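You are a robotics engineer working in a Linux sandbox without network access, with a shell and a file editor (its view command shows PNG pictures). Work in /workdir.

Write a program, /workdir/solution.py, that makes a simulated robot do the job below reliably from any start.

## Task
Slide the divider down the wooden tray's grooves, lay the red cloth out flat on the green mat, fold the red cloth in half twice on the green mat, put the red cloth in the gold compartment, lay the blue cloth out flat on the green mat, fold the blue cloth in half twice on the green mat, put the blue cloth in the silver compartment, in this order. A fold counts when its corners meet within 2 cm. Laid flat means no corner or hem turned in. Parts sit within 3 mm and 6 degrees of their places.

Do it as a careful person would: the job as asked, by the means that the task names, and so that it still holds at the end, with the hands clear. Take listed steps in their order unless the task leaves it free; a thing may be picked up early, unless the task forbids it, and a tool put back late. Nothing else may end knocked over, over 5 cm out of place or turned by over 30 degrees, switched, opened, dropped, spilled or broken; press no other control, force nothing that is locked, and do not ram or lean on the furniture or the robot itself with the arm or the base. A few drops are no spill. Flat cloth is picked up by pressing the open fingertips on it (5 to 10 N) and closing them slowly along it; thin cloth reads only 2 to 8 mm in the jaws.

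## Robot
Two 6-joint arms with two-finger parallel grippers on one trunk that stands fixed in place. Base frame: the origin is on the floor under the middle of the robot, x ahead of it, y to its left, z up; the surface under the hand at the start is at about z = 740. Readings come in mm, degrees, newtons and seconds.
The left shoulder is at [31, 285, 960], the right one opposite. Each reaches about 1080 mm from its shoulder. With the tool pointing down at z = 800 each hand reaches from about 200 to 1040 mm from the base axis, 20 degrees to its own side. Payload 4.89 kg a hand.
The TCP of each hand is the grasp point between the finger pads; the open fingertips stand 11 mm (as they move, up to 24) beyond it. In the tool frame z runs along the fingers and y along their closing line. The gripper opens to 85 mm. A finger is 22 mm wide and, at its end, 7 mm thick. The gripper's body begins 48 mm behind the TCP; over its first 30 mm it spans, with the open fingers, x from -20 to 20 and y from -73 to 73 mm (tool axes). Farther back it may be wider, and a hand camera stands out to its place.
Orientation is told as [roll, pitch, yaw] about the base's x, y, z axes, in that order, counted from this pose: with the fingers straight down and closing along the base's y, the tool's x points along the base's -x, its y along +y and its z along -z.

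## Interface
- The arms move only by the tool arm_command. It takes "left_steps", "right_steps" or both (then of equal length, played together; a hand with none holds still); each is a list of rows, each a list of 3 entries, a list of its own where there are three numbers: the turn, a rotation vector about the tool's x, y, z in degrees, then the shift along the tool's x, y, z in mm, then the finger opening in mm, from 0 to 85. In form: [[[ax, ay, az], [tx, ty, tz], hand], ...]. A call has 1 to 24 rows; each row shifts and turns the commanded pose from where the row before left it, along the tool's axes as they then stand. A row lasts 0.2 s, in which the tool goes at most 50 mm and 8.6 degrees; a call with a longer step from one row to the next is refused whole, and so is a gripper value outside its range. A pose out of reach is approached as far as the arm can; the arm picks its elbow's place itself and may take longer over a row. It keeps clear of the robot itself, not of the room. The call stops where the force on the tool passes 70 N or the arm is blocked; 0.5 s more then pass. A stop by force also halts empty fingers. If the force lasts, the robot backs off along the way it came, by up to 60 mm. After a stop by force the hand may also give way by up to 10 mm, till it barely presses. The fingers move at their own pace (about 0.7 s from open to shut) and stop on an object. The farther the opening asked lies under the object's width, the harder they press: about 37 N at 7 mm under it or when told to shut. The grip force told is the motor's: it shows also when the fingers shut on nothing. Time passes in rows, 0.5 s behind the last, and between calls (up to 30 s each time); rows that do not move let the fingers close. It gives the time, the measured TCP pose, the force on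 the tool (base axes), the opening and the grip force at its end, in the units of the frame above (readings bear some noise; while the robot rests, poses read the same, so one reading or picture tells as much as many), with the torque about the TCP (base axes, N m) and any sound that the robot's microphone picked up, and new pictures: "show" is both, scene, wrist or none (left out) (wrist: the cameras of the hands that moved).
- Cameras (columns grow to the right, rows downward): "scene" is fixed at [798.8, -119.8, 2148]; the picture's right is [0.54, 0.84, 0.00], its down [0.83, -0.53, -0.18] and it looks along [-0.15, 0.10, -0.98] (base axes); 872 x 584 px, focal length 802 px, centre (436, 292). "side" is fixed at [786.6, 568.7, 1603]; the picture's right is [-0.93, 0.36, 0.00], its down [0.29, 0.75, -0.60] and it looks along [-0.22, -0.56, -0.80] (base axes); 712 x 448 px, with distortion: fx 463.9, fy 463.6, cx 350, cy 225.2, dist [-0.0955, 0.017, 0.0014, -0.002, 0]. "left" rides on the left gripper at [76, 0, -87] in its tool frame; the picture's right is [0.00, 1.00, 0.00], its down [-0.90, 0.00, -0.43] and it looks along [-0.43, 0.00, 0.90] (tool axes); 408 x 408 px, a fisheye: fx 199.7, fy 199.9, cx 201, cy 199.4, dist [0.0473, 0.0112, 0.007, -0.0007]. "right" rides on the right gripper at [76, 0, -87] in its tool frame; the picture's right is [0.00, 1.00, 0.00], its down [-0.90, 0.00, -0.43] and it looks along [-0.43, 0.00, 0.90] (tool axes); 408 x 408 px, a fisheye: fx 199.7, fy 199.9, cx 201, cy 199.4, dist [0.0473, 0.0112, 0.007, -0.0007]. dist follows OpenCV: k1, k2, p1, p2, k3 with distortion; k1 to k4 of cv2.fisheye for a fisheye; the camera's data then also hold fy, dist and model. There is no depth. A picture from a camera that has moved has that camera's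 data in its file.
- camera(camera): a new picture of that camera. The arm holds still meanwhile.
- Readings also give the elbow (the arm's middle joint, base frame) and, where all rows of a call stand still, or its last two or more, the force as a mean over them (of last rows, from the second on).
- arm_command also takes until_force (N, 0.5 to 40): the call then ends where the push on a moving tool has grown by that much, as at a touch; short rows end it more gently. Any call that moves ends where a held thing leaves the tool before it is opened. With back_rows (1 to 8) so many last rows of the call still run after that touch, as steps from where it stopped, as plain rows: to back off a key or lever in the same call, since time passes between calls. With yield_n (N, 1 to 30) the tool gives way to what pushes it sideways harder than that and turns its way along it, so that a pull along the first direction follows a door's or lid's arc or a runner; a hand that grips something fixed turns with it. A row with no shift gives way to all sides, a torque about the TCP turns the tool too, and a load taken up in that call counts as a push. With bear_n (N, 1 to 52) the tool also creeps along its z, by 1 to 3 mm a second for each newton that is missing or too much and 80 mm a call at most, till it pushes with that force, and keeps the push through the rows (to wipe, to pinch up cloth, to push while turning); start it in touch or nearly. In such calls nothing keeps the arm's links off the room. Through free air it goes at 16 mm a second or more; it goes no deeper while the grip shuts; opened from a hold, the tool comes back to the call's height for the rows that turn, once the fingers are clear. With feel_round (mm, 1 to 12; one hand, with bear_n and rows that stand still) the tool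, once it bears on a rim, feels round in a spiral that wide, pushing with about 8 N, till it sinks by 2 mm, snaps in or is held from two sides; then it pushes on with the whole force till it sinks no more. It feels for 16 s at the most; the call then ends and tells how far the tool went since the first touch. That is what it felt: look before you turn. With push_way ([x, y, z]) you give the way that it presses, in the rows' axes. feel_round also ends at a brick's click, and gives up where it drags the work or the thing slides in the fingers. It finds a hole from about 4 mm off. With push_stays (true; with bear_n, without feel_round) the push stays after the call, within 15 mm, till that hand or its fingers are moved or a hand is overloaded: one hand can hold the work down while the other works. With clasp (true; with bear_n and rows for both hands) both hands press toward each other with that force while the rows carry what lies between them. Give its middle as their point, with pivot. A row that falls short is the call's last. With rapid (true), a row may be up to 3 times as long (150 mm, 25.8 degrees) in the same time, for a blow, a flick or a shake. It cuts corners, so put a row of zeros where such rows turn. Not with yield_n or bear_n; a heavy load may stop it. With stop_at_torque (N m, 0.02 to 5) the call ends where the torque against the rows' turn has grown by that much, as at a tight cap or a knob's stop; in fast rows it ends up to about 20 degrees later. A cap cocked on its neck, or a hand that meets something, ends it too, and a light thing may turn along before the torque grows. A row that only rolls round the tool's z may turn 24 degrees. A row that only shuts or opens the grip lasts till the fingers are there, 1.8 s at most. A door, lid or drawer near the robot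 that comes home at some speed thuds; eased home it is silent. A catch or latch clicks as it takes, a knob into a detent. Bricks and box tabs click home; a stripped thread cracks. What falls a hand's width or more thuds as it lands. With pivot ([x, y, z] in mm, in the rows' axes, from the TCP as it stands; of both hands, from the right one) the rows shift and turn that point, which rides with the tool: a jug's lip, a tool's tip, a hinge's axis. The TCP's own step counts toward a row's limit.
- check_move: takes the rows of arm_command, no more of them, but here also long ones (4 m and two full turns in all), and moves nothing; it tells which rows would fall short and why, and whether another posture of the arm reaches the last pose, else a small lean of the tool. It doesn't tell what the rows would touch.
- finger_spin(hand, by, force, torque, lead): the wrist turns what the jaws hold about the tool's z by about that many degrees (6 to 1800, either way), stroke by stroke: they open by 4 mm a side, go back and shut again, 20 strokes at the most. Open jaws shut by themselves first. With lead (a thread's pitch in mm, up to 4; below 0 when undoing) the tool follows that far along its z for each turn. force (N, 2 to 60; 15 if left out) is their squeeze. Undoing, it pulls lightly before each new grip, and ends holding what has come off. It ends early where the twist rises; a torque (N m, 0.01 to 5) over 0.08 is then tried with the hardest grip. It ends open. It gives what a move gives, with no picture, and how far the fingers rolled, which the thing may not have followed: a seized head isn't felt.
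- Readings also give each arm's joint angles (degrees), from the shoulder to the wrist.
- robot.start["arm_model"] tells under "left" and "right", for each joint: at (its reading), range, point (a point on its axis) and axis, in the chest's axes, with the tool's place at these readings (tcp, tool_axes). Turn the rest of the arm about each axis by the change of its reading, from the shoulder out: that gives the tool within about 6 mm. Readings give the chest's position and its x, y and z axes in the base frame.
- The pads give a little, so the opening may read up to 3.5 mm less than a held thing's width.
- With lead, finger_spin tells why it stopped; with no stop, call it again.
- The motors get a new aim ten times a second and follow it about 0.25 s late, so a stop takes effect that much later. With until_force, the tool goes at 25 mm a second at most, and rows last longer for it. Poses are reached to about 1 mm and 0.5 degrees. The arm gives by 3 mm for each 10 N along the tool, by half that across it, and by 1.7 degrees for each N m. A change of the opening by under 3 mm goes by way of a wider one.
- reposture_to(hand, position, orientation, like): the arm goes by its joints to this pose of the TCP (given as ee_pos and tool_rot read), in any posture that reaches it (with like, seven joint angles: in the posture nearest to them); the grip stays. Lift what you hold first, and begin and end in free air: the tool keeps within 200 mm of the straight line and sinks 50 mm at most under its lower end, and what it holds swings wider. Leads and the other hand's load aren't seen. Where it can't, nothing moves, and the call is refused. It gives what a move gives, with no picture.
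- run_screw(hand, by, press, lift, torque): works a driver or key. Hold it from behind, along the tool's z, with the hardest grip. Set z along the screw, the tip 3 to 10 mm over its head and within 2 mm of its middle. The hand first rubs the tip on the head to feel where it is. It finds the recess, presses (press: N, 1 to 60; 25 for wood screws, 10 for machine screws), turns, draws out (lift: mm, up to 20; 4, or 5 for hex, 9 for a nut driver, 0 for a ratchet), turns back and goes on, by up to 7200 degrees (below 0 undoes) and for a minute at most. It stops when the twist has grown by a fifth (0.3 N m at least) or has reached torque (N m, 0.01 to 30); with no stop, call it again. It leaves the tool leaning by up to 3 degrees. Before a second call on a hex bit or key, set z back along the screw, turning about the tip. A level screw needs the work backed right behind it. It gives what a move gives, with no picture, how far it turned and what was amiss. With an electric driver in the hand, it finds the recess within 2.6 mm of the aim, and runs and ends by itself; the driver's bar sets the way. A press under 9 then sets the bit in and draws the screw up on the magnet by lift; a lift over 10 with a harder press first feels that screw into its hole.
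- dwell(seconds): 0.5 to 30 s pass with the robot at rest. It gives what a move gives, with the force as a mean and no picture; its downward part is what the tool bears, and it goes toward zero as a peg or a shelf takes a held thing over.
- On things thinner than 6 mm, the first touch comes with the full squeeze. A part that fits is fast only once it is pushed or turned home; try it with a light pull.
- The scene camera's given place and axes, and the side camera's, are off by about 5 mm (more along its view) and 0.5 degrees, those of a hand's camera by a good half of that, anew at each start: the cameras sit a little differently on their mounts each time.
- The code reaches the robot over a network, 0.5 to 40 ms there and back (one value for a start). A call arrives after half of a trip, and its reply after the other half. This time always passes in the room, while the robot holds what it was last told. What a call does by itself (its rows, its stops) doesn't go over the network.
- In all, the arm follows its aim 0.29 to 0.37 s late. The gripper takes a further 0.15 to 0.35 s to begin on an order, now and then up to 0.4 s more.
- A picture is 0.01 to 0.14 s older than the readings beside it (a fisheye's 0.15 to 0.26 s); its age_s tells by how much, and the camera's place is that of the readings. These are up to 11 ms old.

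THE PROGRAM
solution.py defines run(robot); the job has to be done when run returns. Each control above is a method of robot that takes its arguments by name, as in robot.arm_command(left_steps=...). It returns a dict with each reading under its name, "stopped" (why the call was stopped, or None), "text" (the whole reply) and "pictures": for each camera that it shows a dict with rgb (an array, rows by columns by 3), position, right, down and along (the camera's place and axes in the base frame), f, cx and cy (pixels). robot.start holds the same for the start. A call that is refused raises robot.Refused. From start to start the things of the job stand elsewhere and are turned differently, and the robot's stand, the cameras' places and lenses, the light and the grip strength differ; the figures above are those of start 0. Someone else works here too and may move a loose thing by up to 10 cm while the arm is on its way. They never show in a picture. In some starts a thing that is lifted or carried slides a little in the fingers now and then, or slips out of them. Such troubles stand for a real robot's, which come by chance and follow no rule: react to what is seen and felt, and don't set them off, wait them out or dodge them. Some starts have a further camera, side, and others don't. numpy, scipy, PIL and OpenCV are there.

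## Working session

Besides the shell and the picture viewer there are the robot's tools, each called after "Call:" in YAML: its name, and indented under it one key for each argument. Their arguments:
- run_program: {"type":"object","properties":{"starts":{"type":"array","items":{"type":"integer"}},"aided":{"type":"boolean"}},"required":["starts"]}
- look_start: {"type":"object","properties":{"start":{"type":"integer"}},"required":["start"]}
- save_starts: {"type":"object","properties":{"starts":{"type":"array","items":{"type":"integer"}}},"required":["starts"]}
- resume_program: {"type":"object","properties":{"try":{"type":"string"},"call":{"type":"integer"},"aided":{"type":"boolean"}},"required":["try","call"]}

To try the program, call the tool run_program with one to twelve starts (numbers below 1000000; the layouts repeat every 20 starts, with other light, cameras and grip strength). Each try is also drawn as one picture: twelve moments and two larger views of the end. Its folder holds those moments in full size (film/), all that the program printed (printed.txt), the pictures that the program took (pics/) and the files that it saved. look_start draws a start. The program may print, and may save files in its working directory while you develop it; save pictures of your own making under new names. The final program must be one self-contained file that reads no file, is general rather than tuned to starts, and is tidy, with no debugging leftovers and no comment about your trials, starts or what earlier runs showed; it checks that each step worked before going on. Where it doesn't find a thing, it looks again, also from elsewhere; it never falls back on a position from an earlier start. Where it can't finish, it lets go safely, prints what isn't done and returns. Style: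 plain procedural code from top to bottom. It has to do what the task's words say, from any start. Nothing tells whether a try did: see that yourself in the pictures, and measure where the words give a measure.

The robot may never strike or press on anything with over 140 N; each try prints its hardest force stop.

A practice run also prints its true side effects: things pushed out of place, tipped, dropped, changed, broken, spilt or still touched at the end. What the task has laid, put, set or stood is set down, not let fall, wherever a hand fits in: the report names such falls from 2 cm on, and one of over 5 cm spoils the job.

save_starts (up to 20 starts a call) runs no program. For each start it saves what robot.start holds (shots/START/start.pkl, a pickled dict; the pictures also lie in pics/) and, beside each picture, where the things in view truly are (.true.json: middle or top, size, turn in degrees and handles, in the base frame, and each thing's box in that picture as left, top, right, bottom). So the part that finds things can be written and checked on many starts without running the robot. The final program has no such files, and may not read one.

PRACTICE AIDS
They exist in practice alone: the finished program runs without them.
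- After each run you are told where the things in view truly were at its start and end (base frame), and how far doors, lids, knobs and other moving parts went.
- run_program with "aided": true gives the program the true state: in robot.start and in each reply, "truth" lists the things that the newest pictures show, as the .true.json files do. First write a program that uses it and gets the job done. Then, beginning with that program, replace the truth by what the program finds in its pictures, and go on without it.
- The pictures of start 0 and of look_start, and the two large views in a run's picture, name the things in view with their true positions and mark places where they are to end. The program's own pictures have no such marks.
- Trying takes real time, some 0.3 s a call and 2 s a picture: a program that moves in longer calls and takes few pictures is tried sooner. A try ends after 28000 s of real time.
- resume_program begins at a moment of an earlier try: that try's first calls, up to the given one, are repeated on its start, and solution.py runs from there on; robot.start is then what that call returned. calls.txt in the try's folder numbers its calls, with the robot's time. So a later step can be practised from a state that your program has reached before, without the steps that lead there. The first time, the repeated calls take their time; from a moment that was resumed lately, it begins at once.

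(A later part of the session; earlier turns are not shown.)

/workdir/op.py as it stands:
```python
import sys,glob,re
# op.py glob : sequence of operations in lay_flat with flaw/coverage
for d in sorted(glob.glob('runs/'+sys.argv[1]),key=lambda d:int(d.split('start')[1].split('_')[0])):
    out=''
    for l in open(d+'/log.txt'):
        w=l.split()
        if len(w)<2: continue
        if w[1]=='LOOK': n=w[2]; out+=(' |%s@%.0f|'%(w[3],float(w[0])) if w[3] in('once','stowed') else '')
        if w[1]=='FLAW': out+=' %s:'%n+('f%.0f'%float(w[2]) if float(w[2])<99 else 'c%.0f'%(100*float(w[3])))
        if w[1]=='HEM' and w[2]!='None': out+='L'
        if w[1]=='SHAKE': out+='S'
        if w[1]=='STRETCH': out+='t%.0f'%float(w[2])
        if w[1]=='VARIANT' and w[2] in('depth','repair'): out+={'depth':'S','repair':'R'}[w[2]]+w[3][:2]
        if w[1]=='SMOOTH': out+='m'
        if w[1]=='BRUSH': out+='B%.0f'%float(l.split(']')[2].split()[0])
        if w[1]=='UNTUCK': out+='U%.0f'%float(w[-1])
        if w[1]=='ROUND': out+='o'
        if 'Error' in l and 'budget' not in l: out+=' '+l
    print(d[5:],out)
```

```bash
cd /workdir; sed -n 1,480p src/b_cloth.py
```

```text
# ---------------------------------------------------------------- seeing cloth

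CLOTH = 254.0                   # side of a cloth
PINCH = 28.0                    # opening from which a ridge is gathered
CROSSWISE = 3.8                 # a wider reading means that cloth stands crosswise in the jaws
MAT_HALF = np.array([175.0, 195.0])
STEEPEST = 0.4                  # least share of y in the line between the two hands
PATIENCE = 3300.0               # seconds after which a cloth is not laid out anew


def nearest_patch(picture, colour, xy, half, height, within):
    patches = outlines(coloured(picture, top_view(picture, xy, half, height), colour), xy, 5000)
    patches = [patch for patch in patches if distance(patch.mean(0), xy) < within]
    return min(patches, key=lambda patch: distance(patch.mean(0), xy), default=None)


def cloth_in(picture, colour):
    outline = nearest_patch(picture, colour, state['mat'], 550, 15, 440)
    return None if outline is None else outline.mean(0)


def crease_map(picture, xy, colour, thickness):
    """How sharply light and shade alternate on the cloth, as a top view in per cent."""
    view = top_view(picture, xy, 280, thickness)
    inside = cv2.erode(coloured(picture, view, colour).astype(np.float32), np.ones((7, 7)))
    shade = np.log(cv2.GaussianBlur(view.sum(2), (0, 0), 1) + 20)
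    mean = gaussian_filter(shade * inside, 5) / (gaussian_filter(inside, 5) + 1e-6)
    return 100 * gaussian_filter(np.abs(shade - mean) * inside, 10) / (gaussian_filter(inside, 10) + 1e-6)


def roughness(xy):
    """How much more creased than plain cloth the last look showed this place."""
    creases, middle = state['creases']
    return max(0, creases[tuple(np.clip(xy - middle + 280, 0, 560).astype(int))] - 5)


def wrinkling(outline):
    """How much the last look showed the worst crease inside a packet to stand out."""
    creases, middle = state['creases']
    x, y = np.clip(bounding_box(outline)[0] - middle + 280, 45, 515).astype(int)
    inside = creases[x - 45:x + 46, y - 45:y + 46]
    return inside.max() - np.percentile(inside, 10)


def viewer(xy):
    return 'left' if xy[1] > 150 else 'right'


def look_at_cloth(colour, xy, height=195.0, thickness=2.0, tag=''):
    """The outline of the cloth round xy, or None."""
    picture = view_from(viewer(xy), xy + [55, 0], height)
    outline = nearest_patch(picture, colour, xy, 280, thickness, 120)
    state['creases'] = crease_map(picture, xy, colour, thickness), xy
    keep(picture, xy, colour, outline, tag)  #dbg
    return outline


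def find_cloth(colour, xy, tag=''):
    """The cloth's outline, round xy or wherever else it lies; or None."""
    outline = look_at_cloth(colour, xy, tag=tag)
    for _ in range(3):
        rough = search(cloth_in, colour) if outline is None else None
        if rough is None:
            break
        outline = look_at_cloth(colour, rough, 170, tag='pile')
    return outline


def straight_run(outline, start, sign):
    """Index of the point up to which the outline runs straight on from a corner."""
    count = len(outline)
    length = 12
    while length < min(300, count // 2):
        part = outline[(start + sign * np.arange(3, length + 4)) % count]
        if np.abs((part - part[0]) @ across(unit(part[-1] - part[0]))).max() > 2.5 + 0.025 * length:
            break
        length += 4
    part = outline[(start + sign * np.arange(3, length)) % count]
    aside = across(unit(part[max(5, len(part) - 25)] - part[0]))
    reach = (part - part[0]) @ unit(part[-1] - part[0]) - 3 * np.abs((part - part[0]) @ aside)
    return (start + sign * (3 + np.argmax(reach))) % count


def find_corners(outline):
    """The outline's corners; the lower the doubt, the more one looks like a corner of the cloth itself."""
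    count = len(outline)
    before, after = outline - np.roll(outline, 12, 0), np.roll(outline, -12, 0) - outline
    bend = wrap(angle_of(after.T) - angle_of(before.T))
    corners = []
    for i in range(count):
        if bend[i] < min(40, bend.max()) or bend[i] < bend[np.arange(i - 10, i + 11) % count].max():
            continue
        a = fit_line(outline[np.arange(i - 26, i - 3) % count])
        b = fit_line(outline[np.arange(i + 4, i + 27) % count])
        inner = 180 - wrap(angle_of(b[1]) - angle_of(a[1]))
        tip = crossing(a, b) if 35 < inner < 145 else outline[i]
        blunt = distance(tip, outline[i])
        tip = tip if blunt <= 5 else outline[i]
        ends = [outline[straight_run(outline, i, sign)] for sign in (-1, 1)]
        shortest = min(distance(end, tip) for end in ends)
        doubt = (abs(inner - 90) / 12 + max(0, blunt - 2) / 1.5 + max(0, a[2] + b[2] - 1.2)
                 - min(shortest, 100) / 50)
        corners.append(dict(index=i, tip=tip, ends=ends, ways=[-a[1], b[1]], into=unit(b[1] - a[1]), doubt=doubt))
    return corners


def four_corners(outline):
    """Corners of a roughly four-sided outline, anticlockwise, and how far each side strays from straight."""
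    middle, way, _, _ = bounding_box(outline)
    ends = [np.argmax((outline - middle) @ turned(way, 45 + 90 * k)) for k in range(4)]
    sides = [np.roll(outline, -a, 0)[:(b - a) % len(outline) + 1] for a, b in zip(ends, ends[1:] + ends[:1])]
    if min(len(side) for side in sides) < 50:
        return outline[ends], np.full(4, 99.0)
    lines = [fit_line(side[6:-6]) for side in sides]
    corners = np.array([crossing(lines[k - 1], lines[k]) for k in range(4)])
    return corners, np.array([line[2] for line in lines])


def side_middles(corners):
    return (corners + np.roll(corners, -1, 0)) / 2


def measures(outline):
    """Width and length of a four-sided outline, its worst flaw and how far it is out of square, all in mm."""
    corners, strays = four_corners(outline)
    middles = side_middles(corners)
    width, length = sorted([distance(middles[0], middles[2]), distance(middles[1], middles[3])])
    blunt = [np.linalg.norm(outline - corner, axis=1).min() - 3 for corner in corners]
    askew = abs(distance(corners[0], corners[2]) - distance(corners[1], corners[3]))
    log('MEASURES', width, length, 'stray', strays, 'blunt', np.array(blunt) + 3, 'askew', askew, 'sides', np.linalg.norm(corners - np.roll(corners, -1, 0), axis=1))  #dbg
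    return width, length, max(*strays, *blunt), askew


def nearest(outline, xy):
    return outline[np.argmin(np.linalg.norm(outline - xy, axis=1))]


def bluntness(outline, corner):
    """By how many mm the outline misses a corner of its four sides, and also that of the hems next to it."""
    k = np.argmin(np.linalg.norm(outline - corner, axis=1))
    gap = distance(outline[k], corner)
    run = np.arange(30) + int(max(16, 1.5 * gap + 6))
    a, b = (fit_line(outline[(k + sign * run) % len(outline)]) for sign in (-1, 1))
    if abs(a[1] @ b[1]) > 0.8:
        return gap
    return min(gap, distance(crossing(a, b), nearest(outline, crossing(a, b))))


def find_flap(outline):
    """A corner or hem that is turned in: a point of its hinge, the way outward and its size; or None."""
    corners = four_corners(outline)[0]
    normals = [across(unit(corners[k] - corners[k - 1])) for k in range(4)]
    depths = np.array([(outline - corner) @ normal for corner, normal in zip(corners, normals)])
    k = np.argmax(depths.min(0))
    outward = -across(fit_line(outline[np.arange(k - 8, k + 9) % len(outline)])[1])
    size = depths[:, k].min() / max(abs(outward @ normal) for normal in normals)
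    log('DENT', size, np.array([bluntness(outline, corner) for corner in corners]))  #dbg
    if size > 8.5 or max(bluntness(outline, corner) for corner in corners) > 6.6:
        return outline[k], outward, size
    return None


def chords(outline):
    """Lines across a spread cloth: by how much each is too short, and its two ends."""
    corners = four_corners(outline)[0]
    lines = [[nearest(outline, corners[i] + (corners[j] - corners[i]) * share) for i, j in ((k - 1, k), (k - 2, k - 3))]
             for k in (0, 1) for share in (0.08, 0.29, 0.5, 0.71, 0.92)]
    askew = distance(corners[0], corners[2]) - distance(corners[1], corners[3])
    return ([(CLOTH - 3 - distance(a, b), a, b) for a, b in lines]
            + [(abs(askew) / 2, *(nearest(outline, corner) for corner in corners[int(askew > 0)::2]))])


def unevenness(outline):
    """How far a cloth falls short of its full square, in mm."""
    if coverage(outline) < 0.88:
        return np.inf
    log('UNEVEN', 'stray', four_corners(outline)[1], 'short', np.array([c[0] for c in chords(outline)]))  #dbg
    return max(1.3 * four_corners(outline)[1].max(), *(line[0] for line in chords(outline)))


def edge_ahead(outline, xy, way):
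    """Where a finger that goes from xy along way leaves the cloth."""
    track = (outline - xy)[np.abs((outline - xy) @ across(way)) < HALF_FINGER] @ way
    return xy + way * np.percentile(track[track > 0], 75)


def coverage(outline):
    return area(outline) / CLOTH**2


def on_mat(outline):
    return (np.abs(outline - state['mat']) < MAT_HALF).all()


def is_halved(outline):
    _, length, flaw, askew = measures(outline)
    corners = four_corners(outline)[0]
    narrow, wide = np.sort(np.linalg.norm(corners - np.roll(corners, -1, 0), axis=1))[:2]
    return 116 < narrow and wide < min(130.5, narrow + 8) and 236 < length < 262 and flaw < 10 and askew < 14


def outermost(outline, degrees):
    """A packet's outermost point in a direction counted from that of its free end."""
    return outline[np.argmax(outline @ heading(wrap(angle_of(bounding_box(outline)[1]), 90) + degrees))]


def corner_gap(outline):
    """How far the cloth's own corners lie apart in a packet."""
    return distance(outermost(outline, 15), outermost(outline, 75)) - 3


def is_quartered(outline):
    width, length, flaw, askew = measures(outline)
    log('QUARTER', corner_gap(outline), wrinkling(outline))  #dbg
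    return (114 < width and length < 134 and width + length < 262 and flaw < 10.5 and askew < 14
            and corner_gap(outline) < 18 and wrinkling(outline) < 4.9)


# ---------------------------------------------------------------- gripping cloth

def tip_pose(xy, height, axes, opening=None):
    """Waypoint with the fingertips this high over the mat."""
    return at(xy, state['z'] + height + HALF_FINGER * abs(axes[2, 0])) - axes[:, 2] * TIP, axes, opening


def tip_of(hand):
    return (place_of(hand) + axes_of(hand)[:, 2] * TIP)[:2]


def hands_apart():
    return distance(tip_of('left'), tip_of('right'))


def bear(hands, force, **options):
    return move({h: [(None, None, None)] * 2 for h in hands}, bear_n=force, **options)


def lift_off(hands):
    move({h: [shifted(h, z=15), shifted(h, z=60), shifted(h, z=100, opening=85)] for h in hands})


def touch(spots, opening, force):
    """Sets the fingertips down on spots, given as {hand: (xy, axes)}, and presses. True once they all bear."""
    if settle({h: [tip_pose(xy - axes[:2, 2] * 60, 110, axes, opening), tip_pose(xy, 45, axes, opening)]
               for h, (xy, axes) in spots.items()}):
        lift_off(spots)
        return False
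    if not move({h: [tip_pose(xy, height, axes, opening) for height in (12, 4)] for h, (xy, axes) in spots.items()}):
        for _ in range(4):
            bear(spots, force)
            if min(state['reply'][h + '_wrist_force'][2] for h in spots) > 0.5 * force:
                return True
    lift_off(spots)
    return False


def holds(hands):
    return all(state['grip'][h] == 0 and opening_of(h) > 0.8 for h in hands)


def squeeze(hands):
    """Shuts the fingers anew where they have come to rest with too little force."""
    for wider in (4.5, 6, 7.5):
        weak = [h for h in hands if holds([h]) and state['reply'][h + '_gripper_force'] < 13]
        if weak:
            before = [(opening_of(h), state['reply'][h + '_gripper_force']) for h in weak]  #dbg
            move({h: [(None, None, max(wider, opening_of(h) - 1))] for h in weak}, rest=1)
            move({h: [(None, None, 0)] for h in weak}, rest=1)
            log('SQUEEZE', wider, before, [(opening_of(h), state['reply'][h + '_gripper_force']) for h in weak])  #dbg


def pinch(spots, opening, force=7, pinned=(0, 0), drag=(0, 0)):
    """Gathers a ridge of cloth between the fingers, while the hands drag the cloth over the mat.
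    The finger on the side of pinned stays where it is."""
    if not touch(spots, opening, force):
        state['missed'] += [xy for xy, _ in spots.values()]
        log('PINCH', 'no touch')  #dbg
        return False
    log('MOMENT', [(state['reply'][h + '_moment'], state['reply'][h + '_wrist_force']) for h in spots])  #dbg
    stages = [*np.linspace(opening, 0, round(opening / 5.5) + 1)[0 if any(drag) else 1:], 0, 0]
    shifts = [np.multiply(pinned, (opening - stage) / 2) + np.multiply(drag, (k + 1) / len(stages))
              for k, stage in enumerate(stages)]
    move({h: [shifted(h, shift, opening=stage) for shift, stage in zip(shifts, stages)] for h in spots}, bear_n=force)
    if max(opening_of(h) for h in spots) > 3.2:
        move({h: [shifted(h, z=3)] for h in spots}, rest=3)
    squeeze(spots)
    log('PINCH', [opening_of(h) for h in spots], [round(state['reply'][h + '_gripper_force']) for h in spots])  #dbg
    state['missed'] += [spots[h][0] for h in spots if not holds([h])]
    return holds(spots)


def iron_out(hands, opening, outward=(0, 0), pull=0.0):
    """Lets go of ridges by smoothing them down, then draws the cloth outward by pull."""
    hands = [h for h in hands if state['grip'][h] == 0]
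    if hands:
        bear(hands, 4)
        move({h: [shifted(h, np.multiply(outward, stage / 2), opening=stage) for stage in np.linspace(0, opening, 7)[1:]]
              + [shifted(h, np.multiply(outward, opening / 2 + pull))] for h in hands}, step=7, rest=1, bear_n=4)
        lift_off(hands)


def foothold(outline, xy, closing, opening):
    """The place nearest to xy at which both fingertips stand on the cloth."""
    feet = [closing * end * (opening / 2 + 5) + across(closing) * side * 7 for end in (1, -1) for side in (1, -1)]
    shifts = [heading(turn) * reach for reach in range(0, 25, 3) for turn in range(0, 360, 15)]
    contour = outline.astype(np.float32)
    return next((xy + shift for shift in shifts
                 if all(cv2.pointPolygonTest(contour, tuple(xy + shift + foot), False) > 0 for foot in feet)), xy)


def misses_near(xy):
    return sum(distance(xy, spot) < 40 for spot in state['missed'])


def hand_for(xy):
    return 'left' if xy[1] > state['mat'][1] else 'right'


def left_first(a, b):
    return (a, b) if a[1] > b[1] else (b, a)


def side_by_side(a, b, leans=None, tilt=0.0):
    """Spots for both hands, closing across the line from b to a and leaning apart where they are close."""
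    along = unit(a - b)
    if leans is None:
        leans = [np.clip((135 - distance(a, b)) / 4, 0, 18)] * 2
    turn = angle_of(along) - 90
    return {h: (xy, tilted(along, tilt) @ tilted(across(along), lean * SIDE[h]) @ down(turn - 90 * SIDE[h]))
            for h, xy, lean in zip(HANDS, (a, b), leans)}, turn


def carry(spots, stations, **options):
    """Moves both hands as a pair. A station is: middle, height, turn of the pair, span, tilt."""
    first_turn = angle_of(spots['left'][0] - spots['right'][0]) - 90
    ways = {h: [] for h in HANDS}
    for middle, height, turn, span, tilt in stations:
        along = heading(90 + turn)
        for h in HANDS:
            axes = tilted(along, tilt) @ yawed(turn - first_turn) @ spots[h][1]
            ways[h].append(tip_pose(middle + SIDE[h] * along * span / 2, height, axes))
    return move(ways, **options)


def slide(a, b, shift, turn=0.0):
    """Presses on two points of the cloth and slides it over the mat."""
    spots, _ = side_by_side(*left_first(a, b))
    if touch(spots, 4, 5):
        arms = {h: place_of(h)[:2] - (a + b) / 2 for h in HANDS}
        move({h: [(place_of(h) + at(shift * part + turned(arm, turn * part) * (1 + part / 80) - arm, 0),
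                   yawed(turn * part) @ axes_of(h), None) for part in (1 / 3, 2 / 3, 1)] for h, arm in arms.items()},
             step=9, rest=1, bear_n=5)
        lift_off(HANDS)


# ---------------------------------------------------------------- laying flat

def room_at(xy):
    """Distance from the tray's walls and its divider."""
    middle, way = state['tray']
    x, y = np.abs([(xy - middle) @ way, (xy - middle) @ across(way)])
    beyond = np.array([x, y]) - np.array(TRAY) / 2
    return np.linalg.norm(np.maximum(beyond, 0)) if beyond.max() > 0 else min(x, -beyond.max() - WALL)


def best_grip(outline, corners):
    """Where one hand should take the cloth, and the way into the cloth from there."""
    middle = outline.mean(0)
    grips = [(c['tip'] + c['into'] * (30 + 10 * min(misses_near(c['tip']), 3)), c['into'],
              c['doubt'] - distance(c['tip'], middle) / 60 + 2 * misses_near(c['tip'])) for c in corners]
    grips += [(point + unit(middle - point) * 28, unit(middle - point), 6 + 2 * misses_near(point))
              for point in outline[::25]]
    return min(grips, key=lambda grip: grip[2] + 0.3 * roughness(grip[0]) + 5 * max(0, 50 - room_at(grip[0]))
               + 6 * (distance(grip[0], state['dropped']) < 70) + state['dice'].uniform(0, state['tries'] / 2))[:2]


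def shake_out(outline, xy, into):
    """Hangs the cloth from one point, shakes it and draws it out across the mat, that point first."""
    hand, misses = hand_for(xy), misses_near(xy)
    log('SHAKE', xy, roughness(xy))  #dbg
    yaw = wrap(angle_of(into) + 90 * (1 + misses % 2), 180, -30 * SIDE[hand])
    opening = PINCH + 4 + (8 * min(misses, 3) if room_at(xy) > 70 else 0)
    if room_at(xy) > 70:
        xy = foothold(outline, xy, heading(yaw + 90), opening)
    move({hand: [tip_pose(xy, 140, down(yaw), opening)], other(hand): [parked(other(hand))]})
    if not pinch({hand: (xy, down(yaw))}, opening):
        return iron_out([hand], opening)
    turns = {course: wrap(course + 180 - angle_of(into)) for course in (45, -45, -135 * SIDE[hand])}
    course = min(turns, key=lambda course: abs(yaw + turns[course] + 30 * SIDE[hand]) + abs(course))
    way, turn = heading(course), turns[course]
    high, start, end = state['mat'] - way * 90, state['mat'] - way * 165, state['mat'] + way * 140
    axes = down(yaw + turn)
    move({hand: [tip_pose(xy, 140, down(yaw)), tip_pose((xy + high) / 2, 320, down(yaw + turn / 2)),
                 tip_pose(high, 370, axes)]})
    if holds([hand]):
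        move({hand: [shifted(hand, z=40), shifted(hand, z=-30)] * 2 + [shifted(hand)]}, step=150, rapid=True)
    move({hand: [tip_pose(start, 320, axes), tip_pose(end - way * 30, 60, axes), tip_pose(end + way * 22, 42, axes)]},
         step=40, rest=1)
    move({hand: [tip_pose(end - way * 16, 6, axes)]}, step=12)
    iron_out([hand], opening + 16, way * (1 - misses % 2))
    state.update(missed=[], dropped=end, led=np.zeros(2))


def best_hem(outline, corners):
    """The most promising piece of hem for two hands: its ends, the left one first, and the way into the cloth."""
    best, best_score = None, 0
    for corner in corners:
        for k in (0, 1):
            ends = [(corner['ends'][k], None)]
            ends += [(c['tip'], c) for c in corners if c is not corner and c['doubt'] < 2.5
                     and (c['index'] - corner['index']) * (2 * k - 1) % len(outline) < 1.2 * CLOTH]
            for end, second in ends:
                length = distance(end, corner['tip'])
                if corner['doubt'] > 1.5 + 3 * (coverage(outline) > 0.7) or not 105 < length < 1.05 * CLOTH:
                    continue
                along = unit(end - corner['tip'])
                inward = across(along) * (2 * k - 1)
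                steep = abs(along[1]) < STEEPEST
                if along @ corner['ways'][k] < 0.8 or (second and -along @ second['ways'][1 - k] < 0.8):
                    continue
                if (steep and coverage(outline) < 0.5) or min(room_at(end), room_at(corner['tip'])) < 30:
                    continue
                score = (length / 60 - corner['doubt'] + 3 * (coverage(outline) > 0.7) - 1.2 * steep
                         + (0.5 - second['doubt'] + np.clip((length - 200) / 12, 0, 4.2) if second else 0)
                         - 3.5 * (misses_near(end) + misses_near(corner['tip']))
                         - 2.5 * (inward @ state['led'] < -0.7)
                         - 0.15 * sum(roughness(xy + inward * 20) for xy in (corner['tip'] + along * 14, end - along * 14))
                         + state['dice'].uniform(-1, 1) * state['tries'] / 10)
                if score > best_score:
                    pair = left_first(corner['tip'], end if second else end - along * 6)
                    best, best_score = (*pair, inward), score
    return best


def bring_round(outline, turn):
    """Turns the cloth where it lies and slides it to the middle of the mat."""
    middle, along = outline.mean(0), heading(90 - turn / 2)
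    aside = np.abs((outline - middle) @ across(along))
    a, b = (outline[np.argmax((outline - middle) @ way - 2 * aside)] - way * 26 for way in (along, -along))
    log('ROUND', turn)  #dbg
    state['led'] = turned(state['led'], turn)
    if distance(a, b) > 75:
        slide(a, b, state['mat'] - (a + b) / 2 - turned(bounding_box(outline)[0] - (a + b) / 2, turn), turn)


def lay_by_hem(outline, a, b, inward):
    """Hangs the cloth from a hem with both hands and draws it down onto the mat. Returns the way it was drawn."""
    along = unit(a - b)
    opening = PINCH + 7 * min(2, misses_near(a) + misses_near(b))
    a, b = (foothold(outline, xy + inward * (8 + opening / 2), inward, opening)
            for xy in (a - along * 14, b + along * 14))
    if distance(a, b) < 72:
        state['missed'] += [a, b]
        return None
    spots, turn = side_by_side(a, b)
    if not pinch(spots, opening):
        again = {h: (xy + inward * 12, axes) for h, (xy, axes) in spots.items() if not holds([h])}
        if len(again) > 1 or not pinch(again, opening + 8):
            return iron_out(HANDS, opening)
    middle, span = (a + b) / 2, distance(a, b) - 1
    way = -np.sign(inward @ heading(turn)) * heading(0)
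    hang = CLOTH - opening - 8
    end = state['mat'] + way * (CLOTH / 2 - opening + (35 if span > 0.75 * CLOTH else -8))
    start = end - way * (hang + 85)
    high = state['mat'] - way * 80
    top = hang + (25 if span > 0.75 * CLOTH else 75)
    carry(spots, [(middle, 40, turn, span, 0), (middle, 110, turn, span, 0),
                  ((middle + high) / 2, top, turn / 2, span, 0), (high, top, 0, span, 0)], rest=1)
    if span < CLOTH - 37 and holds(HANDS):
        carry(spots, [(high, top, 0, 1.1 * CLOTH, 0)], until_force=3)
        log('SPAN', distance(tip_of('left'), tip_of('right')) - 4, 'from', span)  #dbg
        span = hands_apart() - 4
    carry(spots, [(start, top, 0, span, 0), (start, hang + 18, 0, span, 0), (start + way * 45, hang - 5, 0, span, 0),
                  (end - way * 20, 45, 0, span, 0), (end + way * 8, 24, 0, span, 0)], step=35, rest=1)
    carry(spots, [(end - way * 8, 6, 0, span, 0)], step=10)
    iron_out(HANDS, opening, way, 6)
    state.update(missed=[], dropped=end, led=way)
    return way
```

```bash
cd /workdir; sed -n 481,800p src/b_cloth.py
```

```text
def smooth(outline, drawn):
    """Draws the cloth back by the two corners that trailed, which rolls out the hem that led."""
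    corners, strays = four_corners(outline)
    k = np.argmin(side_middles(corners) @ drawn)
    a, b = corners[k], corners[(k + 1) % 4]
    along, inward = unit(b - a), across(unit(b - a))
    length = min(75, MAT_HALF[0] - 8 - max(abs(corner[0] - state['mat'][0]) for corner in (a, b)))
    if coverage(outline) < 0.68 or strays[k] > 15 or length < 20 or distance(a, b) < 190:
        return False
    log('SMOOTH', length)  #dbg
    a, b = (corner + inward * 10 + way * (14 + 2.5 * max(0, distance(corner, nearest(outline, corner)) - 4))
            for corner, way in ((a, along), (b, -along)))
    slide(a, b, -inward * length)
    return True


def stretch(outline, futile):
    """Pulls the shortest line across a spread cloth taut, which opens pleats. Returns its direction, or None."""
    corners, strays = four_corners(outline)
    if coverage(outline) < 0.68 or strays.max() > 25:
        return None
    flaps = [(corner, distance(corner, nearest(outline, corner))) for corner in corners]
    lines = [(short, *left_first(a, b)) for short, a, b in chords(outline)
             if short > 4 and distance(a, b) > 210 - 60 * abs(unit(a - b)[1])
             and all(abs(unit(a - b) @ way) < 0.9 for way in futile)
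             and all(min(distance(a, xy), distance(b, xy)) > 20 + 1.5 * size for xy, size in flaps if size > 7)]
    if not lines:
        return None
    short, a, b = max(lines, key=lambda line: line[0])
    along = unit(a - b)
    log('STRETCH', short, a, b)  #dbg
    if touch({h: (xy - along * 8 * SIDE[h], parked(h)[1]) for h, xy in zip(HANDS, (a, b))}, 4, 5):
        move({h: [shifted(h, along * (short / 2 + 4) * SIDE[h])] for h in HANDS}, step=5, rest=1, bear_n=5)
        lift_off(HANDS)
    return along


def brush(outline, hinge, outward, size):
    """Turns a flap back with the pad of one finger and irons it, while the other hand holds the cloth down."""
    opening = size + 22
    rim = outline[np.argmin((outline - hinge) @ outward + 0.5 * np.abs((outline - hinge) @ across(outward)))]
    hold = rim + unit(outline.mean(0) - rim) * 25
    hand = 'left' if hinge[1] > hold[1] else 'right'
    axes = down(wrap(angle_of(outward) + 90, 180, -45 * SIDE[hand]))
    log('BRUSH', hand, hinge, outward, size, hold)  #dbg
    start = hinge + outward * (opening / 2 - size - 9)
    move({hand: [(None, None, opening)], other(hand): [(None, None, 4)]})
    if touch({hand: (start, axes), other(hand): (hold, parked(other(hand))[1])}, None, 4):
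        bear([other(hand)], 7, push_stays=True)
        path = [(0, 0.6), (11, 0.6), (11 + 0.3 * size, 0.45 * size), (8 + size, 0.55 * size), (13 + size, 2)]
        move({hand: [shifted(hand, outward * run, height) for run, height in path]}, step=2 + size / 8, rest=1)
        bear([hand], 5)
        move({hand: [shifted(hand, outward * min(size, 7))]}, step=3, rest=1, bear_n=5)
        lift_off(HANDS)


def hem_towards(outline, way):
    """The side of a spread cloth that faces this way: its ends, the left one first, and the way into the cloth."""
    corners = four_corners(outline)[0]
    k = np.argmax(side_middles(corners) @ way)
    a, b = corners[k], corners[(k + 1) % 4]
    return (*left_first(a, b), across(unit(b - a)))


def next_hem(outline, corners, flap, attempt):
    """The hem by which a spread cloth is laid anew; now and then None, for a fresh start from one corner."""
    if attempt % 6 == 5:
        return None
    if flap is not None:
        sense = np.sign(flap[0][0] - outline.mean(0)[0]) * (-1 if attempt % 3 == (flap[2] < 14) else 1)
        return hem_towards(outline, heading(0) * sense)
    hem = best_hem(outline, corners) if attempt < 2 else None
    return hem or hem_towards(outline, heading(180 * state['dice'].integers(2) + state['dice'].uniform(-55, 55)))


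def lay_flat(colour, drawn):
    """Works the cloth until it lies flat on the mat; returns its outline, or None."""
    state.update(missed=[], dropped=np.zeros(2), led=np.zeros(2), tries=-1)
    attempt, futile, brushed, pulled, before = 0, [], [], None, 0
    while state['reply']['clock'] < PATIENCE:
        budget()  #dbg
        state['tries'] = (state['tries'] + 1) % 40
        outline = find_cloth(colour, state['mat'], tag='it%d' % state['tries'])
        if outline is None:
            return None
        flaw = unevenness(outline)
        flap = find_flap(outline) if flaw < 60 else None
        log('FLAW', 99 if flaw > 99 else flaw, coverage(outline))  #dbg
        if pulled is not None and area(outline) < before + (250 if flaw < 60 else 1200):
            futile.append(pulled)
        smoothed = drawn is not None and flaw > 5 and smooth(outline, drawn)
        drawn, pulled, before = None, None, area(outline)
        if smoothed:
            continue
        if flaw > 7 and (flaw < 60 or not futile) and (pulled := stretch(outline, futile)) is not None:
            continue
        if flap and flap[2] < 25 and len(brushed) < 3 and all(distance(flap[0], xy) > 50 for xy in brushed):
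            brushed.append(flap[0])
            brush(outline, *flap)
            continue
        if flaw < min(9 + attempt, 13) and flap is None:
            if on_mat(outline):
                return outline
            bring_round(outline, -wrap(angle_of(bounding_box(outline)[1]), 90))
            futile = []
            continue
        corners = find_corners(outline)
        spread = coverage(outline) > 0.925
        hem = next_hem(outline, corners, flap, attempt) if spread else best_hem(outline, corners)
        if distance(outline.mean(0), state['mat']) > 160 or bounding_box(outline)[2] < 175:
            hem = None
        log('HEM', hem)  #dbg
        if hem is not None and abs(hem[2][0]) < STEEPEST:
            turn = wrap(45 * np.sign(hem[2][1]) - angle_of(hem[2]))
            bring_round(outline, turn)
            futile, brushed = [heading(0), heading(45), heading(90), heading(135)], [np.zeros(2)] * 3
            continue
        attempt, futile, brushed = attempt + spread, [], []
        drawn = lay_by_hem(outline, *hem) if hem else shake_out(outline, *best_grip(outline, corners))
    return None


# ---------------------------------------------------------------- folding and putting away

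def cross_line(outline, along):
    """The middles of the two opposite sides of a four-sided outline, the one towards along first."""
    middles = side_middles(four_corners(outline)[0])
    k = np.argmax(middles @ along)
    return middles[k], middles[k - 2]


def fold(spots, opening, new_turn, goal):
    """Lifts the pinched middle line so that both halves hang, and draws them down onto the mat round goal."""
    a, b = (spots[h][0] for h in HANDS)
    middle, span, turn = (tip_of('left') + tip_of('right')) / 2, hands_apart() - 1, angle_of(a - b) - 90
    way, hang = -heading(new_turn), (CLOTH - opening) / 2
    end = goal + way * (CLOTH / 4 - opening / 2)
    start = end - way * (hang + 75)
    carry(spots, [(middle, 40, turn, span, 0), (middle, hang + 20, turn, span, 0), (start, hang + 20, new_turn, span, 0)],
          step=35, rest=1)
    carry(spots, [(start + way * 45, hang - 3, new_turn, span, -8), (end - way * 30, 30, new_turn, span, -34),
                  (end, 18, new_turn, span, -38)], step=25, rest=1)


def release_fold(turn):
    """Lets the crease slide off the lower fingers."""
    way = -heading(turn)
    move({h: [(None, None, 26), (None, None, 26), shifted(h, way * 27, 18), shifted(h, way * 50, 52),
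              shifted(h, way * 50, 110)] for h in HANDS})


def fold_once(outline):
    opening = 36
    a, b = cross_line(outline, heading(90))
    along = unit(a - b)
    spots, _ = side_by_side(a - along * 14, b + along * 14)
    if not pinch(spots, opening):
        return iron_out(HANDS, opening)
    fold(spots, opening, 45, state['mat'] + heading(45) * 35)
    release_fold(45)


def strip_middle(outline, opening):
    """Where two fingers astride the strip's middle meet its crease, and the way from there to its open edge."""
    a, b = cross_line(outline, heading(45))
    along = unit(a - b)
    fingers = [(a + b) / 2 + across(along) * side * opening / 2 for side in (-1, 1)]
    return np.mean([edge_ahead(outline, xy, -along) for xy in fingers], 0), along


def fold_again(outline, attempt):
    """Halves the strip and keeps hold of it. Returns the grip, or None if a layer has been missed.
    The strip is dragged during the pinch, so that the mat can't hold its lower layer back."""
    reach, drag = variant('kind', (82, 40), (95, 50))
    reach, opening = reach - 5 * attempt, (38, 34, 42)[attempt]
    crease, along = strip_middle(outline, opening)
    lean = (135 - (reach - 14)) / 4 + 1.5
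    spots, _ = side_by_side(crease + along * reach + across(along) * variant('bias', 0, 2.5), crease + along * 14, (lean, lean))
    if not pinch(spots, opening, drag=-along * drag) or not 1.95 < opening_of('left') < CROSSWISE:
        return iron_out(HANDS, opening)
    aside = 0.8 * (CLOTH / 2 - reach - 14) / 2
    fold(spots, opening, 0, state['mat'] - heading(90) * aside)
    save(snap('scene'), 'landscene')  #dbg
    save(snap('right'), 'landright')  #dbg
    return spots, opening / 2, aside


def fold_twice(colour, outline):
    """Returns the grip on the packet, which lies on the mat; or None where a fold has gone wrong."""
    fold_once(outline)
    for attempt in range(3):
        outline = look_at_cloth(colour, state['mat'], 195, 3, tag='after' if attempt else 'once')
        if outline is None or not is_halved(outline):
            break
        grip = fold_again(outline, attempt)
        if grip:
            return grip
    return None


def square_up(outline):
    """Turns a packet's upper half back onto the lower one, with the fingertips near the end of its crease."""
    gap, way = corner_gap(outline), heading(wrap(angle_of(bounding_box(outline)[1]), 90))
    xy = outermost(outline, -70) - way * 18 + across(way) * (0.7 * gap + 14)
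    hand = viewer(outline.mean(0))
    force = variant('nudge', 3, 6)
    log('NUDGE', gap, xy)  #dbg
    if touch({hand: (xy, down(angle_of(way)))}, 4, force):
        move({hand: [shifted(hand, turned(way, -72) * 0.62 * gap)]}, step=3, rest=1, bear_n=force)
        lift_off([hand])


def neat_packet(colour, xy, height, tag=''):
    """Looks at a packet and squares it up. Returns its outline if its corners meet, else None."""
    before = 70
    while (outline := look_at_cloth(colour, xy, 140, height + 8, tag=tag)) is not None:
        gap = corner_gap(outline)
        if not 14 < gap < before - 4 or measures(outline)[1] > 142:
            return outline if is_quartered(outline) and distance(bounding_box(outline)[0], xy) < 25 + 30 * (height == 0) else None
        square_up(outline)
        before, tag = gap, 'nudged'
    return None


def compartment(side):
    """Middle of the gold (-1) or silver (1) compartment."""
    middle, way = state['tray']
    return middle + side * way * (TRAY[0] / 4 - 2)


def take_packet(colour):
    """Checks the packet on the mat and takes it by its crease. Returns the grip, or None."""
    for opening in (34, 42, 29):
        outline = neat_packet(colour, state['mat'], 0, tag='again')
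        if outline is None:
            break
        near, far = cross_line(outline, heading(180))
        outward = unit(near - far)
        a, b = cross_line(outline, heading(90))
        a, b = (edge_ahead(outline, xy, outward) - outward * (opening / 2 - 3)
                for xy in (a + unit(b - a) * 17, b + unit(a - b) * 15))
        spots, _ = side_by_side(a, b, (6, 16), -3)
        if pinch(spots, opening, force=8, pinned=-outward) and 2.25 < opening_of('left') < CROSSWISE:
            return spots, opening - 3, 0.0
        iron_out(HANDS, opening, outward)
    return None


def stow(side, spots, flap, aside):
    """Lifts the packet, a flap of which is in the jaws, and draws it over the rim into a compartment."""
    middle, span = (tip_of('left') + tip_of('right')) / 2, hands_apart() - 0.5
    turn, hang = angle_of(tip_of('left') - tip_of('right')) - 90, CLOTH / 2 - flap
    inward, top = heading(turn), hang + DIVIDER_TOP + 20
    tilt = -np.degrees(np.arcsin(axes_of('left')[:2, 2] @ inward))
    log('STOW', flap, tilt)  #dbg
    carry(spots, [(middle + inward * 15, 40, turn, span, 0.7 * tilt), (middle + inward * 55, hang + 20, turn, span, 0.3 * tilt),
                  (middle + inward * 55, top, turn, span, 0.3 * tilt)], step=30, rest=1)
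    goal, turn = state['mat'], 0
    if holds(HANDS):
        turn = wrap(angle_of(state['tray'][1]), 90)
        goal = compartment(side) - heading(turn + 90) * aside
    way = -heading(turn)
    stations = [(-100, hang + DIVIDER_TOP + 4, -28), (-70, hang + RIM - 22, -24), (-5, 55 + (31 - flap) / 2, -14),
                (60 - 0.75 * flap, FLOOR + 14, -7)]
    carry(spots, [(goal - way * 30, top, turn, span, -24)], step=30, rest=2)
    save(snap('left'), 'overtray')  #dbg
    carry(spots, [(goal + way * stations[0][0], stations[0][1], turn, span, stations[0][2])], step=16, rest=2)
    state['aim'] = {h: measured(h) for h in HANDS}
    carry(spots, [(goal + way * run, height, turn, span, tilt) for run, height, tilt in stations[1:]], step=16, rest=2)
    save(snap('left'), 'lowered')  #dbg
    wide = min(flap, 31) - 6
    move({h: [shifted(h, way * stage / 2, opening=stage) for stage in np.linspace(7, wide, 3)]
          + [(None, None, None)] * 3
          + [shifted(h, way * (wide / 2 + 2), 10), shifted(h, way * (wide / 2 + 10), 32), shifted(h, way * (wide / 2 + 10), 100)]
          for h in HANDS})


def unfold(outline):
    """Takes a badly folded cloth by the free edge or the free corner of its top layer and spreads it."""
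    corners = four_corners(outline)[0]
    if coverage(outline) > 0.8:
        return None
    if coverage(outline) > 0.44:
        k = np.argmax(side_middles(corners) @ heading(45))
        a, b = corners[k], corners[(k + 1) % 4]
        inward = across(unit(b - a))
        a, b = (xy + inward * np.clip(2 * distance(xy, behind) - 244, 4, 30)
                for xy, behind in ((a, corners[k - 1]), (b, corners[k - 2])))
        return lay_by_hem(outline, *left_first(a, b), inward)
    diagonal = [outermost(outline, 45) - heading(45) * inset for inset in range(42, 90, 3)]
    return shake_out(outline, max(diagonal, key=lambda xy: min(room_at(xy), 48)), -heading(45))


def pack(colour, side):
    """Lays a cloth flat, folds it twice and puts it away; starts afresh whenever a step has gone wrong.
    Once a neat packet has been spoilt by taking it up again, the hands keep hold of the next one."""
    drawn, keep_hold = None, False
    while (outline := lay_flat(colour, drawn)) is not None and look_at_tray():
        keep_hold = variant('hold', True, True, False)  #dbg
        grip = fold_twice(colour, outline)
        if grip and not (keep_hold and holds(HANDS)):
            release_fold(0)
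            grip = take_packet(colour)
        if grip:
            stow(side, *grip)
            keep_hold = True
            if neat_packet(colour, compartment(side), FLOOR, tag='stowed') is not None:
                return True
        outline = find_cloth(colour, compartment(side) if grip else state['mat'], tag='spoilt')
        drawn = None if outline is None else unfold(outline)
    return False
```

```bash
cd /workdir; python3 op.py '028_*' | cut -c1-600
```

```text
028_start0  2:c20S 3:c50Lo 4:c52L 5:f8m 6:f8B9 7:f8t8 8:f4 |once@183| |stowed@242|S 13:c32L 14:c50L 15:f26m 16:f11t11 17:f7t6 18:f8t8 19:f4 |once@429| |stowed@492|S 26:c58L 27:c71m 28:c77t78 29:c79Lo
028_start1  2:c20S 3:c42L 4:c48L 5:c55Lo 6:c57L 7:c61L 8:c87m 9:f8t8 10:f6 |once@296| 13:c86m 14:f10t10 15:f9B7 16:f10t6 17:f8L 18:c86m 19:f11L 20:f13m 21:f10t6 22:f10B8 23:f8L 24:f30m 25:f9t6 26:f7B7 27:f9t4 28:f8L
028_start2  2:c20S 3:c38L 4:c48L 5:c85m 6:f4 |once@197| |stowed@312| 14:c23S 15:c48L 16:c45L 17:c84m 18:f37B24 19:f28L 20:f31m 21:f29L 22:c85m
028_start3  2:c20S 3:c48L 4:c83m 5:f29t29 6:f14t6 7:f15t5 8:f17B14 9:f14L 10:c79m 11:f39t39 12:f39t17 13:f34t6 14:f36L 15:f28t8 16:f20B15 17:f20t7 18:f20t4 19:f29B18 20:f31t16 21:f18t12 22:f18L 23:f19m 24:f18t4 25:f16B13 26:f13t6 27:f12L 28:c86m 29:f14B11 30:f13t8 31:f15t4 32:f14L 33:c88m
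028_start4  2:c20S 3:c42L 4:c50L 5:c74m 6:c77t87 7:c78L 8:c75m 9:f30t30 10:f21t11 11:f21t7 12:f22Lo 13:f19L 14:f48m 15:f22B16 16:f21L 17:f29m 18:f24t6 19:f20B16 20:f28t6 21:f30t6 22:f27t6 23:f30L 24:c87m 25:f23t5 26:f21t6 27:f26B16 28:f25L 29:f32m 30:f21t8 31:f21t7 32:f21t5 33:f22B22
028_start5  2:c19S 3:c54L 4:c72m 5:c74t46 6:c74L 7:f29m 8:f5 |once@212| |stowed@250| 12:c24S 13:c43L 14:c48L 15:f24m 16:f4B7 17:f8t8 18:f3 |once@427| |stowed@465|S 23:c65Lo 24:c70L 25:c64L 26:f35m
028_start6  2:c20S 3:c36L 4:c42L 5:c46L 6:c72m 7:c84t25 8:f33t19 9:c88L 10:c83m 11:f26t7 12:f29t6 13:f24t8 14:f25t5 15:f26B19 16:f24L 17:f21m 18:f17B23 19:f19L 20:f30m 21:f25t7 22:f27B17 23:f22L 24:f29m 25:f12t5 26:f13t6 27:f12B15
028_start7  2:c20S 3:c64Lo 4:c63L 5:c80m 6:c86t38 7:c84L 8:f35m 9:f5 |once@210| |stowed@296| 16:c25S 17:c46L 18:c54L 19:c54L 20:c85m 21:f49t31 22:f43B15 23:f49t7 24:f48L 25:f10m 26:f4 |once@569| |stowed@603|
028_start8  2:c20S 3:c66L 4:c78m 5:c86t35 6:f25t25 7:f17t17 8:f7 |once@166| |stowed@203| 12:c24S 14:c26S 15:c30L 16:c38S 17:c37L 18:c50L 19:c50L 20:c74m 21:c78t72 22:c80Lo 23:c80L 24:f22m 25:f16B14 26:f12L 27:f18m
028_start9  2:c19S 3:c55L 4:c83m 5:c87t45 6:c86Lo 7:c85L 8:c84m 9:c87t38 10:c87L 11:f20m 12:f11t11 13:f8t5 14:f7B6 15:f9 |once@323| 18:f21m 19:f9 |once@411| |stowed@450|S 24:c64Lo 25:c68L 26:c68m 27:c72Lo 28:c71L
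028_start10  2:c19S 3:c36L 4:f26m 5:f10t6 6:f9 |once@160| |stowed@199|S 10:c64L 11:c70m 12:c86t41 13:c84L 14:c87m 15:f7 |once@364| |stowed@420|S 21:c51Lo 22:c54S 23:c54S 24:c32S 25:c44L 26:c77m
028_start11  2:c20S 3:c46L 4:c72m 5:c82L 6:f29m 7:f8t8 8:f4 |once@190| 12:c85m 13:f9t9 14:f4 |once@298| |stowed@357|S 19:c58L 20:c70m 21:c77t75 22:c78L 23:c86m 24:f14t4 25:f12B10 26:f9L
```

```bash
cd /workdir; grep -l -E "FLICK|UNROLL|FLIP" src/*.py dev/*.py; for f in $(grep -l "FLICK" src/*.py | tail -1); do grep -n -B22 -A14 "FLICK" $f | cut -c1-170; done; for f in $(grep -l "UNROLL" src/*.py | tail -1); do grep -n -B12 -A14 "UNROLL" $f | cut -c1-170; done
```

```text
src/b_cloth_015.py
src/b_cloth_015pre.py
src/b_cloth_020.py
src/b_cloth_021.py
406-
407-def smooth(outline, drawn):
408-    """Draws the cloth back by the two corners that trailed, which rolls out the hem that led."""
409-    corners, strays = four_corners(outline)
410-    k = np.argmin(side_middles(corners) @ drawn)
411-    a, b = corners[k], corners[(k + 1) % 4]
412-    along, inward = unit(b - a), across(unit(b - a))
413-    length = min(75, MAT_HALF[0] - 8 - max(abs(corner[0] - state['mat'][0]) for corner in (a, b)))
414-    if coverage(outline) < 0.78 or strays[k] > 15 or length < 20:
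415-        return False
416-    log('SMOOTH', length)  #dbg
417-    slide(a + inward * 10 + along * 14, b + inward * 10 - along * 14, -inward * length)
418-    return True
419-
420-
421-def open_flap(outline, corner):
422-    """Undoes a corner that is creased in: lifts it, brushes it back over the mat and irons it outward."""
423-    k = np.argmin(np.linalg.norm(outline - corner, axis=1))
424-    spot, inward = outline[k], across(fit_line(outline[np.arange(k - 8, k + 9) % len(outline)])[1])
425-    hand, flap = hand_for(spot), min(distance(spot, corner), 30)
426-    how = variant('repair', 'edge', 'deep')
427-    depth, opening = (2, 30) if how == 'edge' else (flap + 8, 26)
428:    log('FLICK', spot, inward, flap)  #dbg
429-    axes = down(wrap(angle_of(inward) + 90, 180, -30 * SIDE[hand]))
430-    move({other(hand): [parked(other(hand))]})
431-    if pinch({hand: (spot + inward * (depth + opening / 2), axes)}, opening, pinned=inward):
432-        xy, leaning = tip_of(hand), tilted(across(inward), 42) @ axes
433-        save(snap(hand), 'flap')  #dbg
434-        move({hand: [tip_pose(xy + inward * 10, 50, axes)]}, step=20, rest=1)
435-        save(snap(hand), 'flap')  #dbg
436-        move({hand: [tip_pose(xy - inward * 30, 30, leaning)]}, step=20, rest=1)
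437-        save(snap(hand), 'flap')  #dbg
438-        move({hand: [tip_pose(xy - inward * 20, 8, leaning), tip_pose(xy + inward * 5, 6, leaning)]}, step=8, rest=1)
439-        save(snap(hand), 'flap')  #dbg
440-        move({hand: [tip_pose(xy + inward * 10, 5, axes)]}, step=8)
441-    iron_out([hand], opening + depth + flap, -inward, 14)
442-
416-    a, b = corners[k], corners[(k + 1) % 4]
417-    along, inward = unit(b - a), across(unit(b - a))
418-    length = min(75, MAT_HALF[0] - 8 - max(abs(corner[0] - state['mat'][0]) for corner in (a, b)))
419-    if coverage(outline) < 0.78 or strays[k] > 15 or length < 20:
420-        return False
421-    log('SMOOTH', length)  #dbg
422-    slide(a + inward * 10 + along * 14, b + inward * 10 - along * 14, -inward * length)
423-    return True
424-
425-
426-def unroll(spot, inward, depth, under):
427-    """Strokes out a corner or a piece of hem that is caught under the cloth, or on top of it."""
428:    log('UNROLL', spot, inward, depth, under)  #dbg
429-    force = variant('force_u', 5, 8)
430-    if under:
431-        stroke(spot + inward * 6, inward, min(depth + 25, 65), 0, force)
432-    else:
433-        stroke(spot + inward * min(depth, 20), -inward, min(depth + 25, 65), 0, force)
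434-
435-
436-def lay_flat(colour, drawn):
437-    """Works the cloth until it lies flat on the mat; returns its outline, or None."""
438-    state.update(missed=[], dropped=np.zeros(2))
439-    nearly, stroked = 0, False
440-    for state['tries'] in range(60):
441-        budget()  #dbg
442-        outline = find_cloth(colour, tag='it%d' % state['tries'])
```

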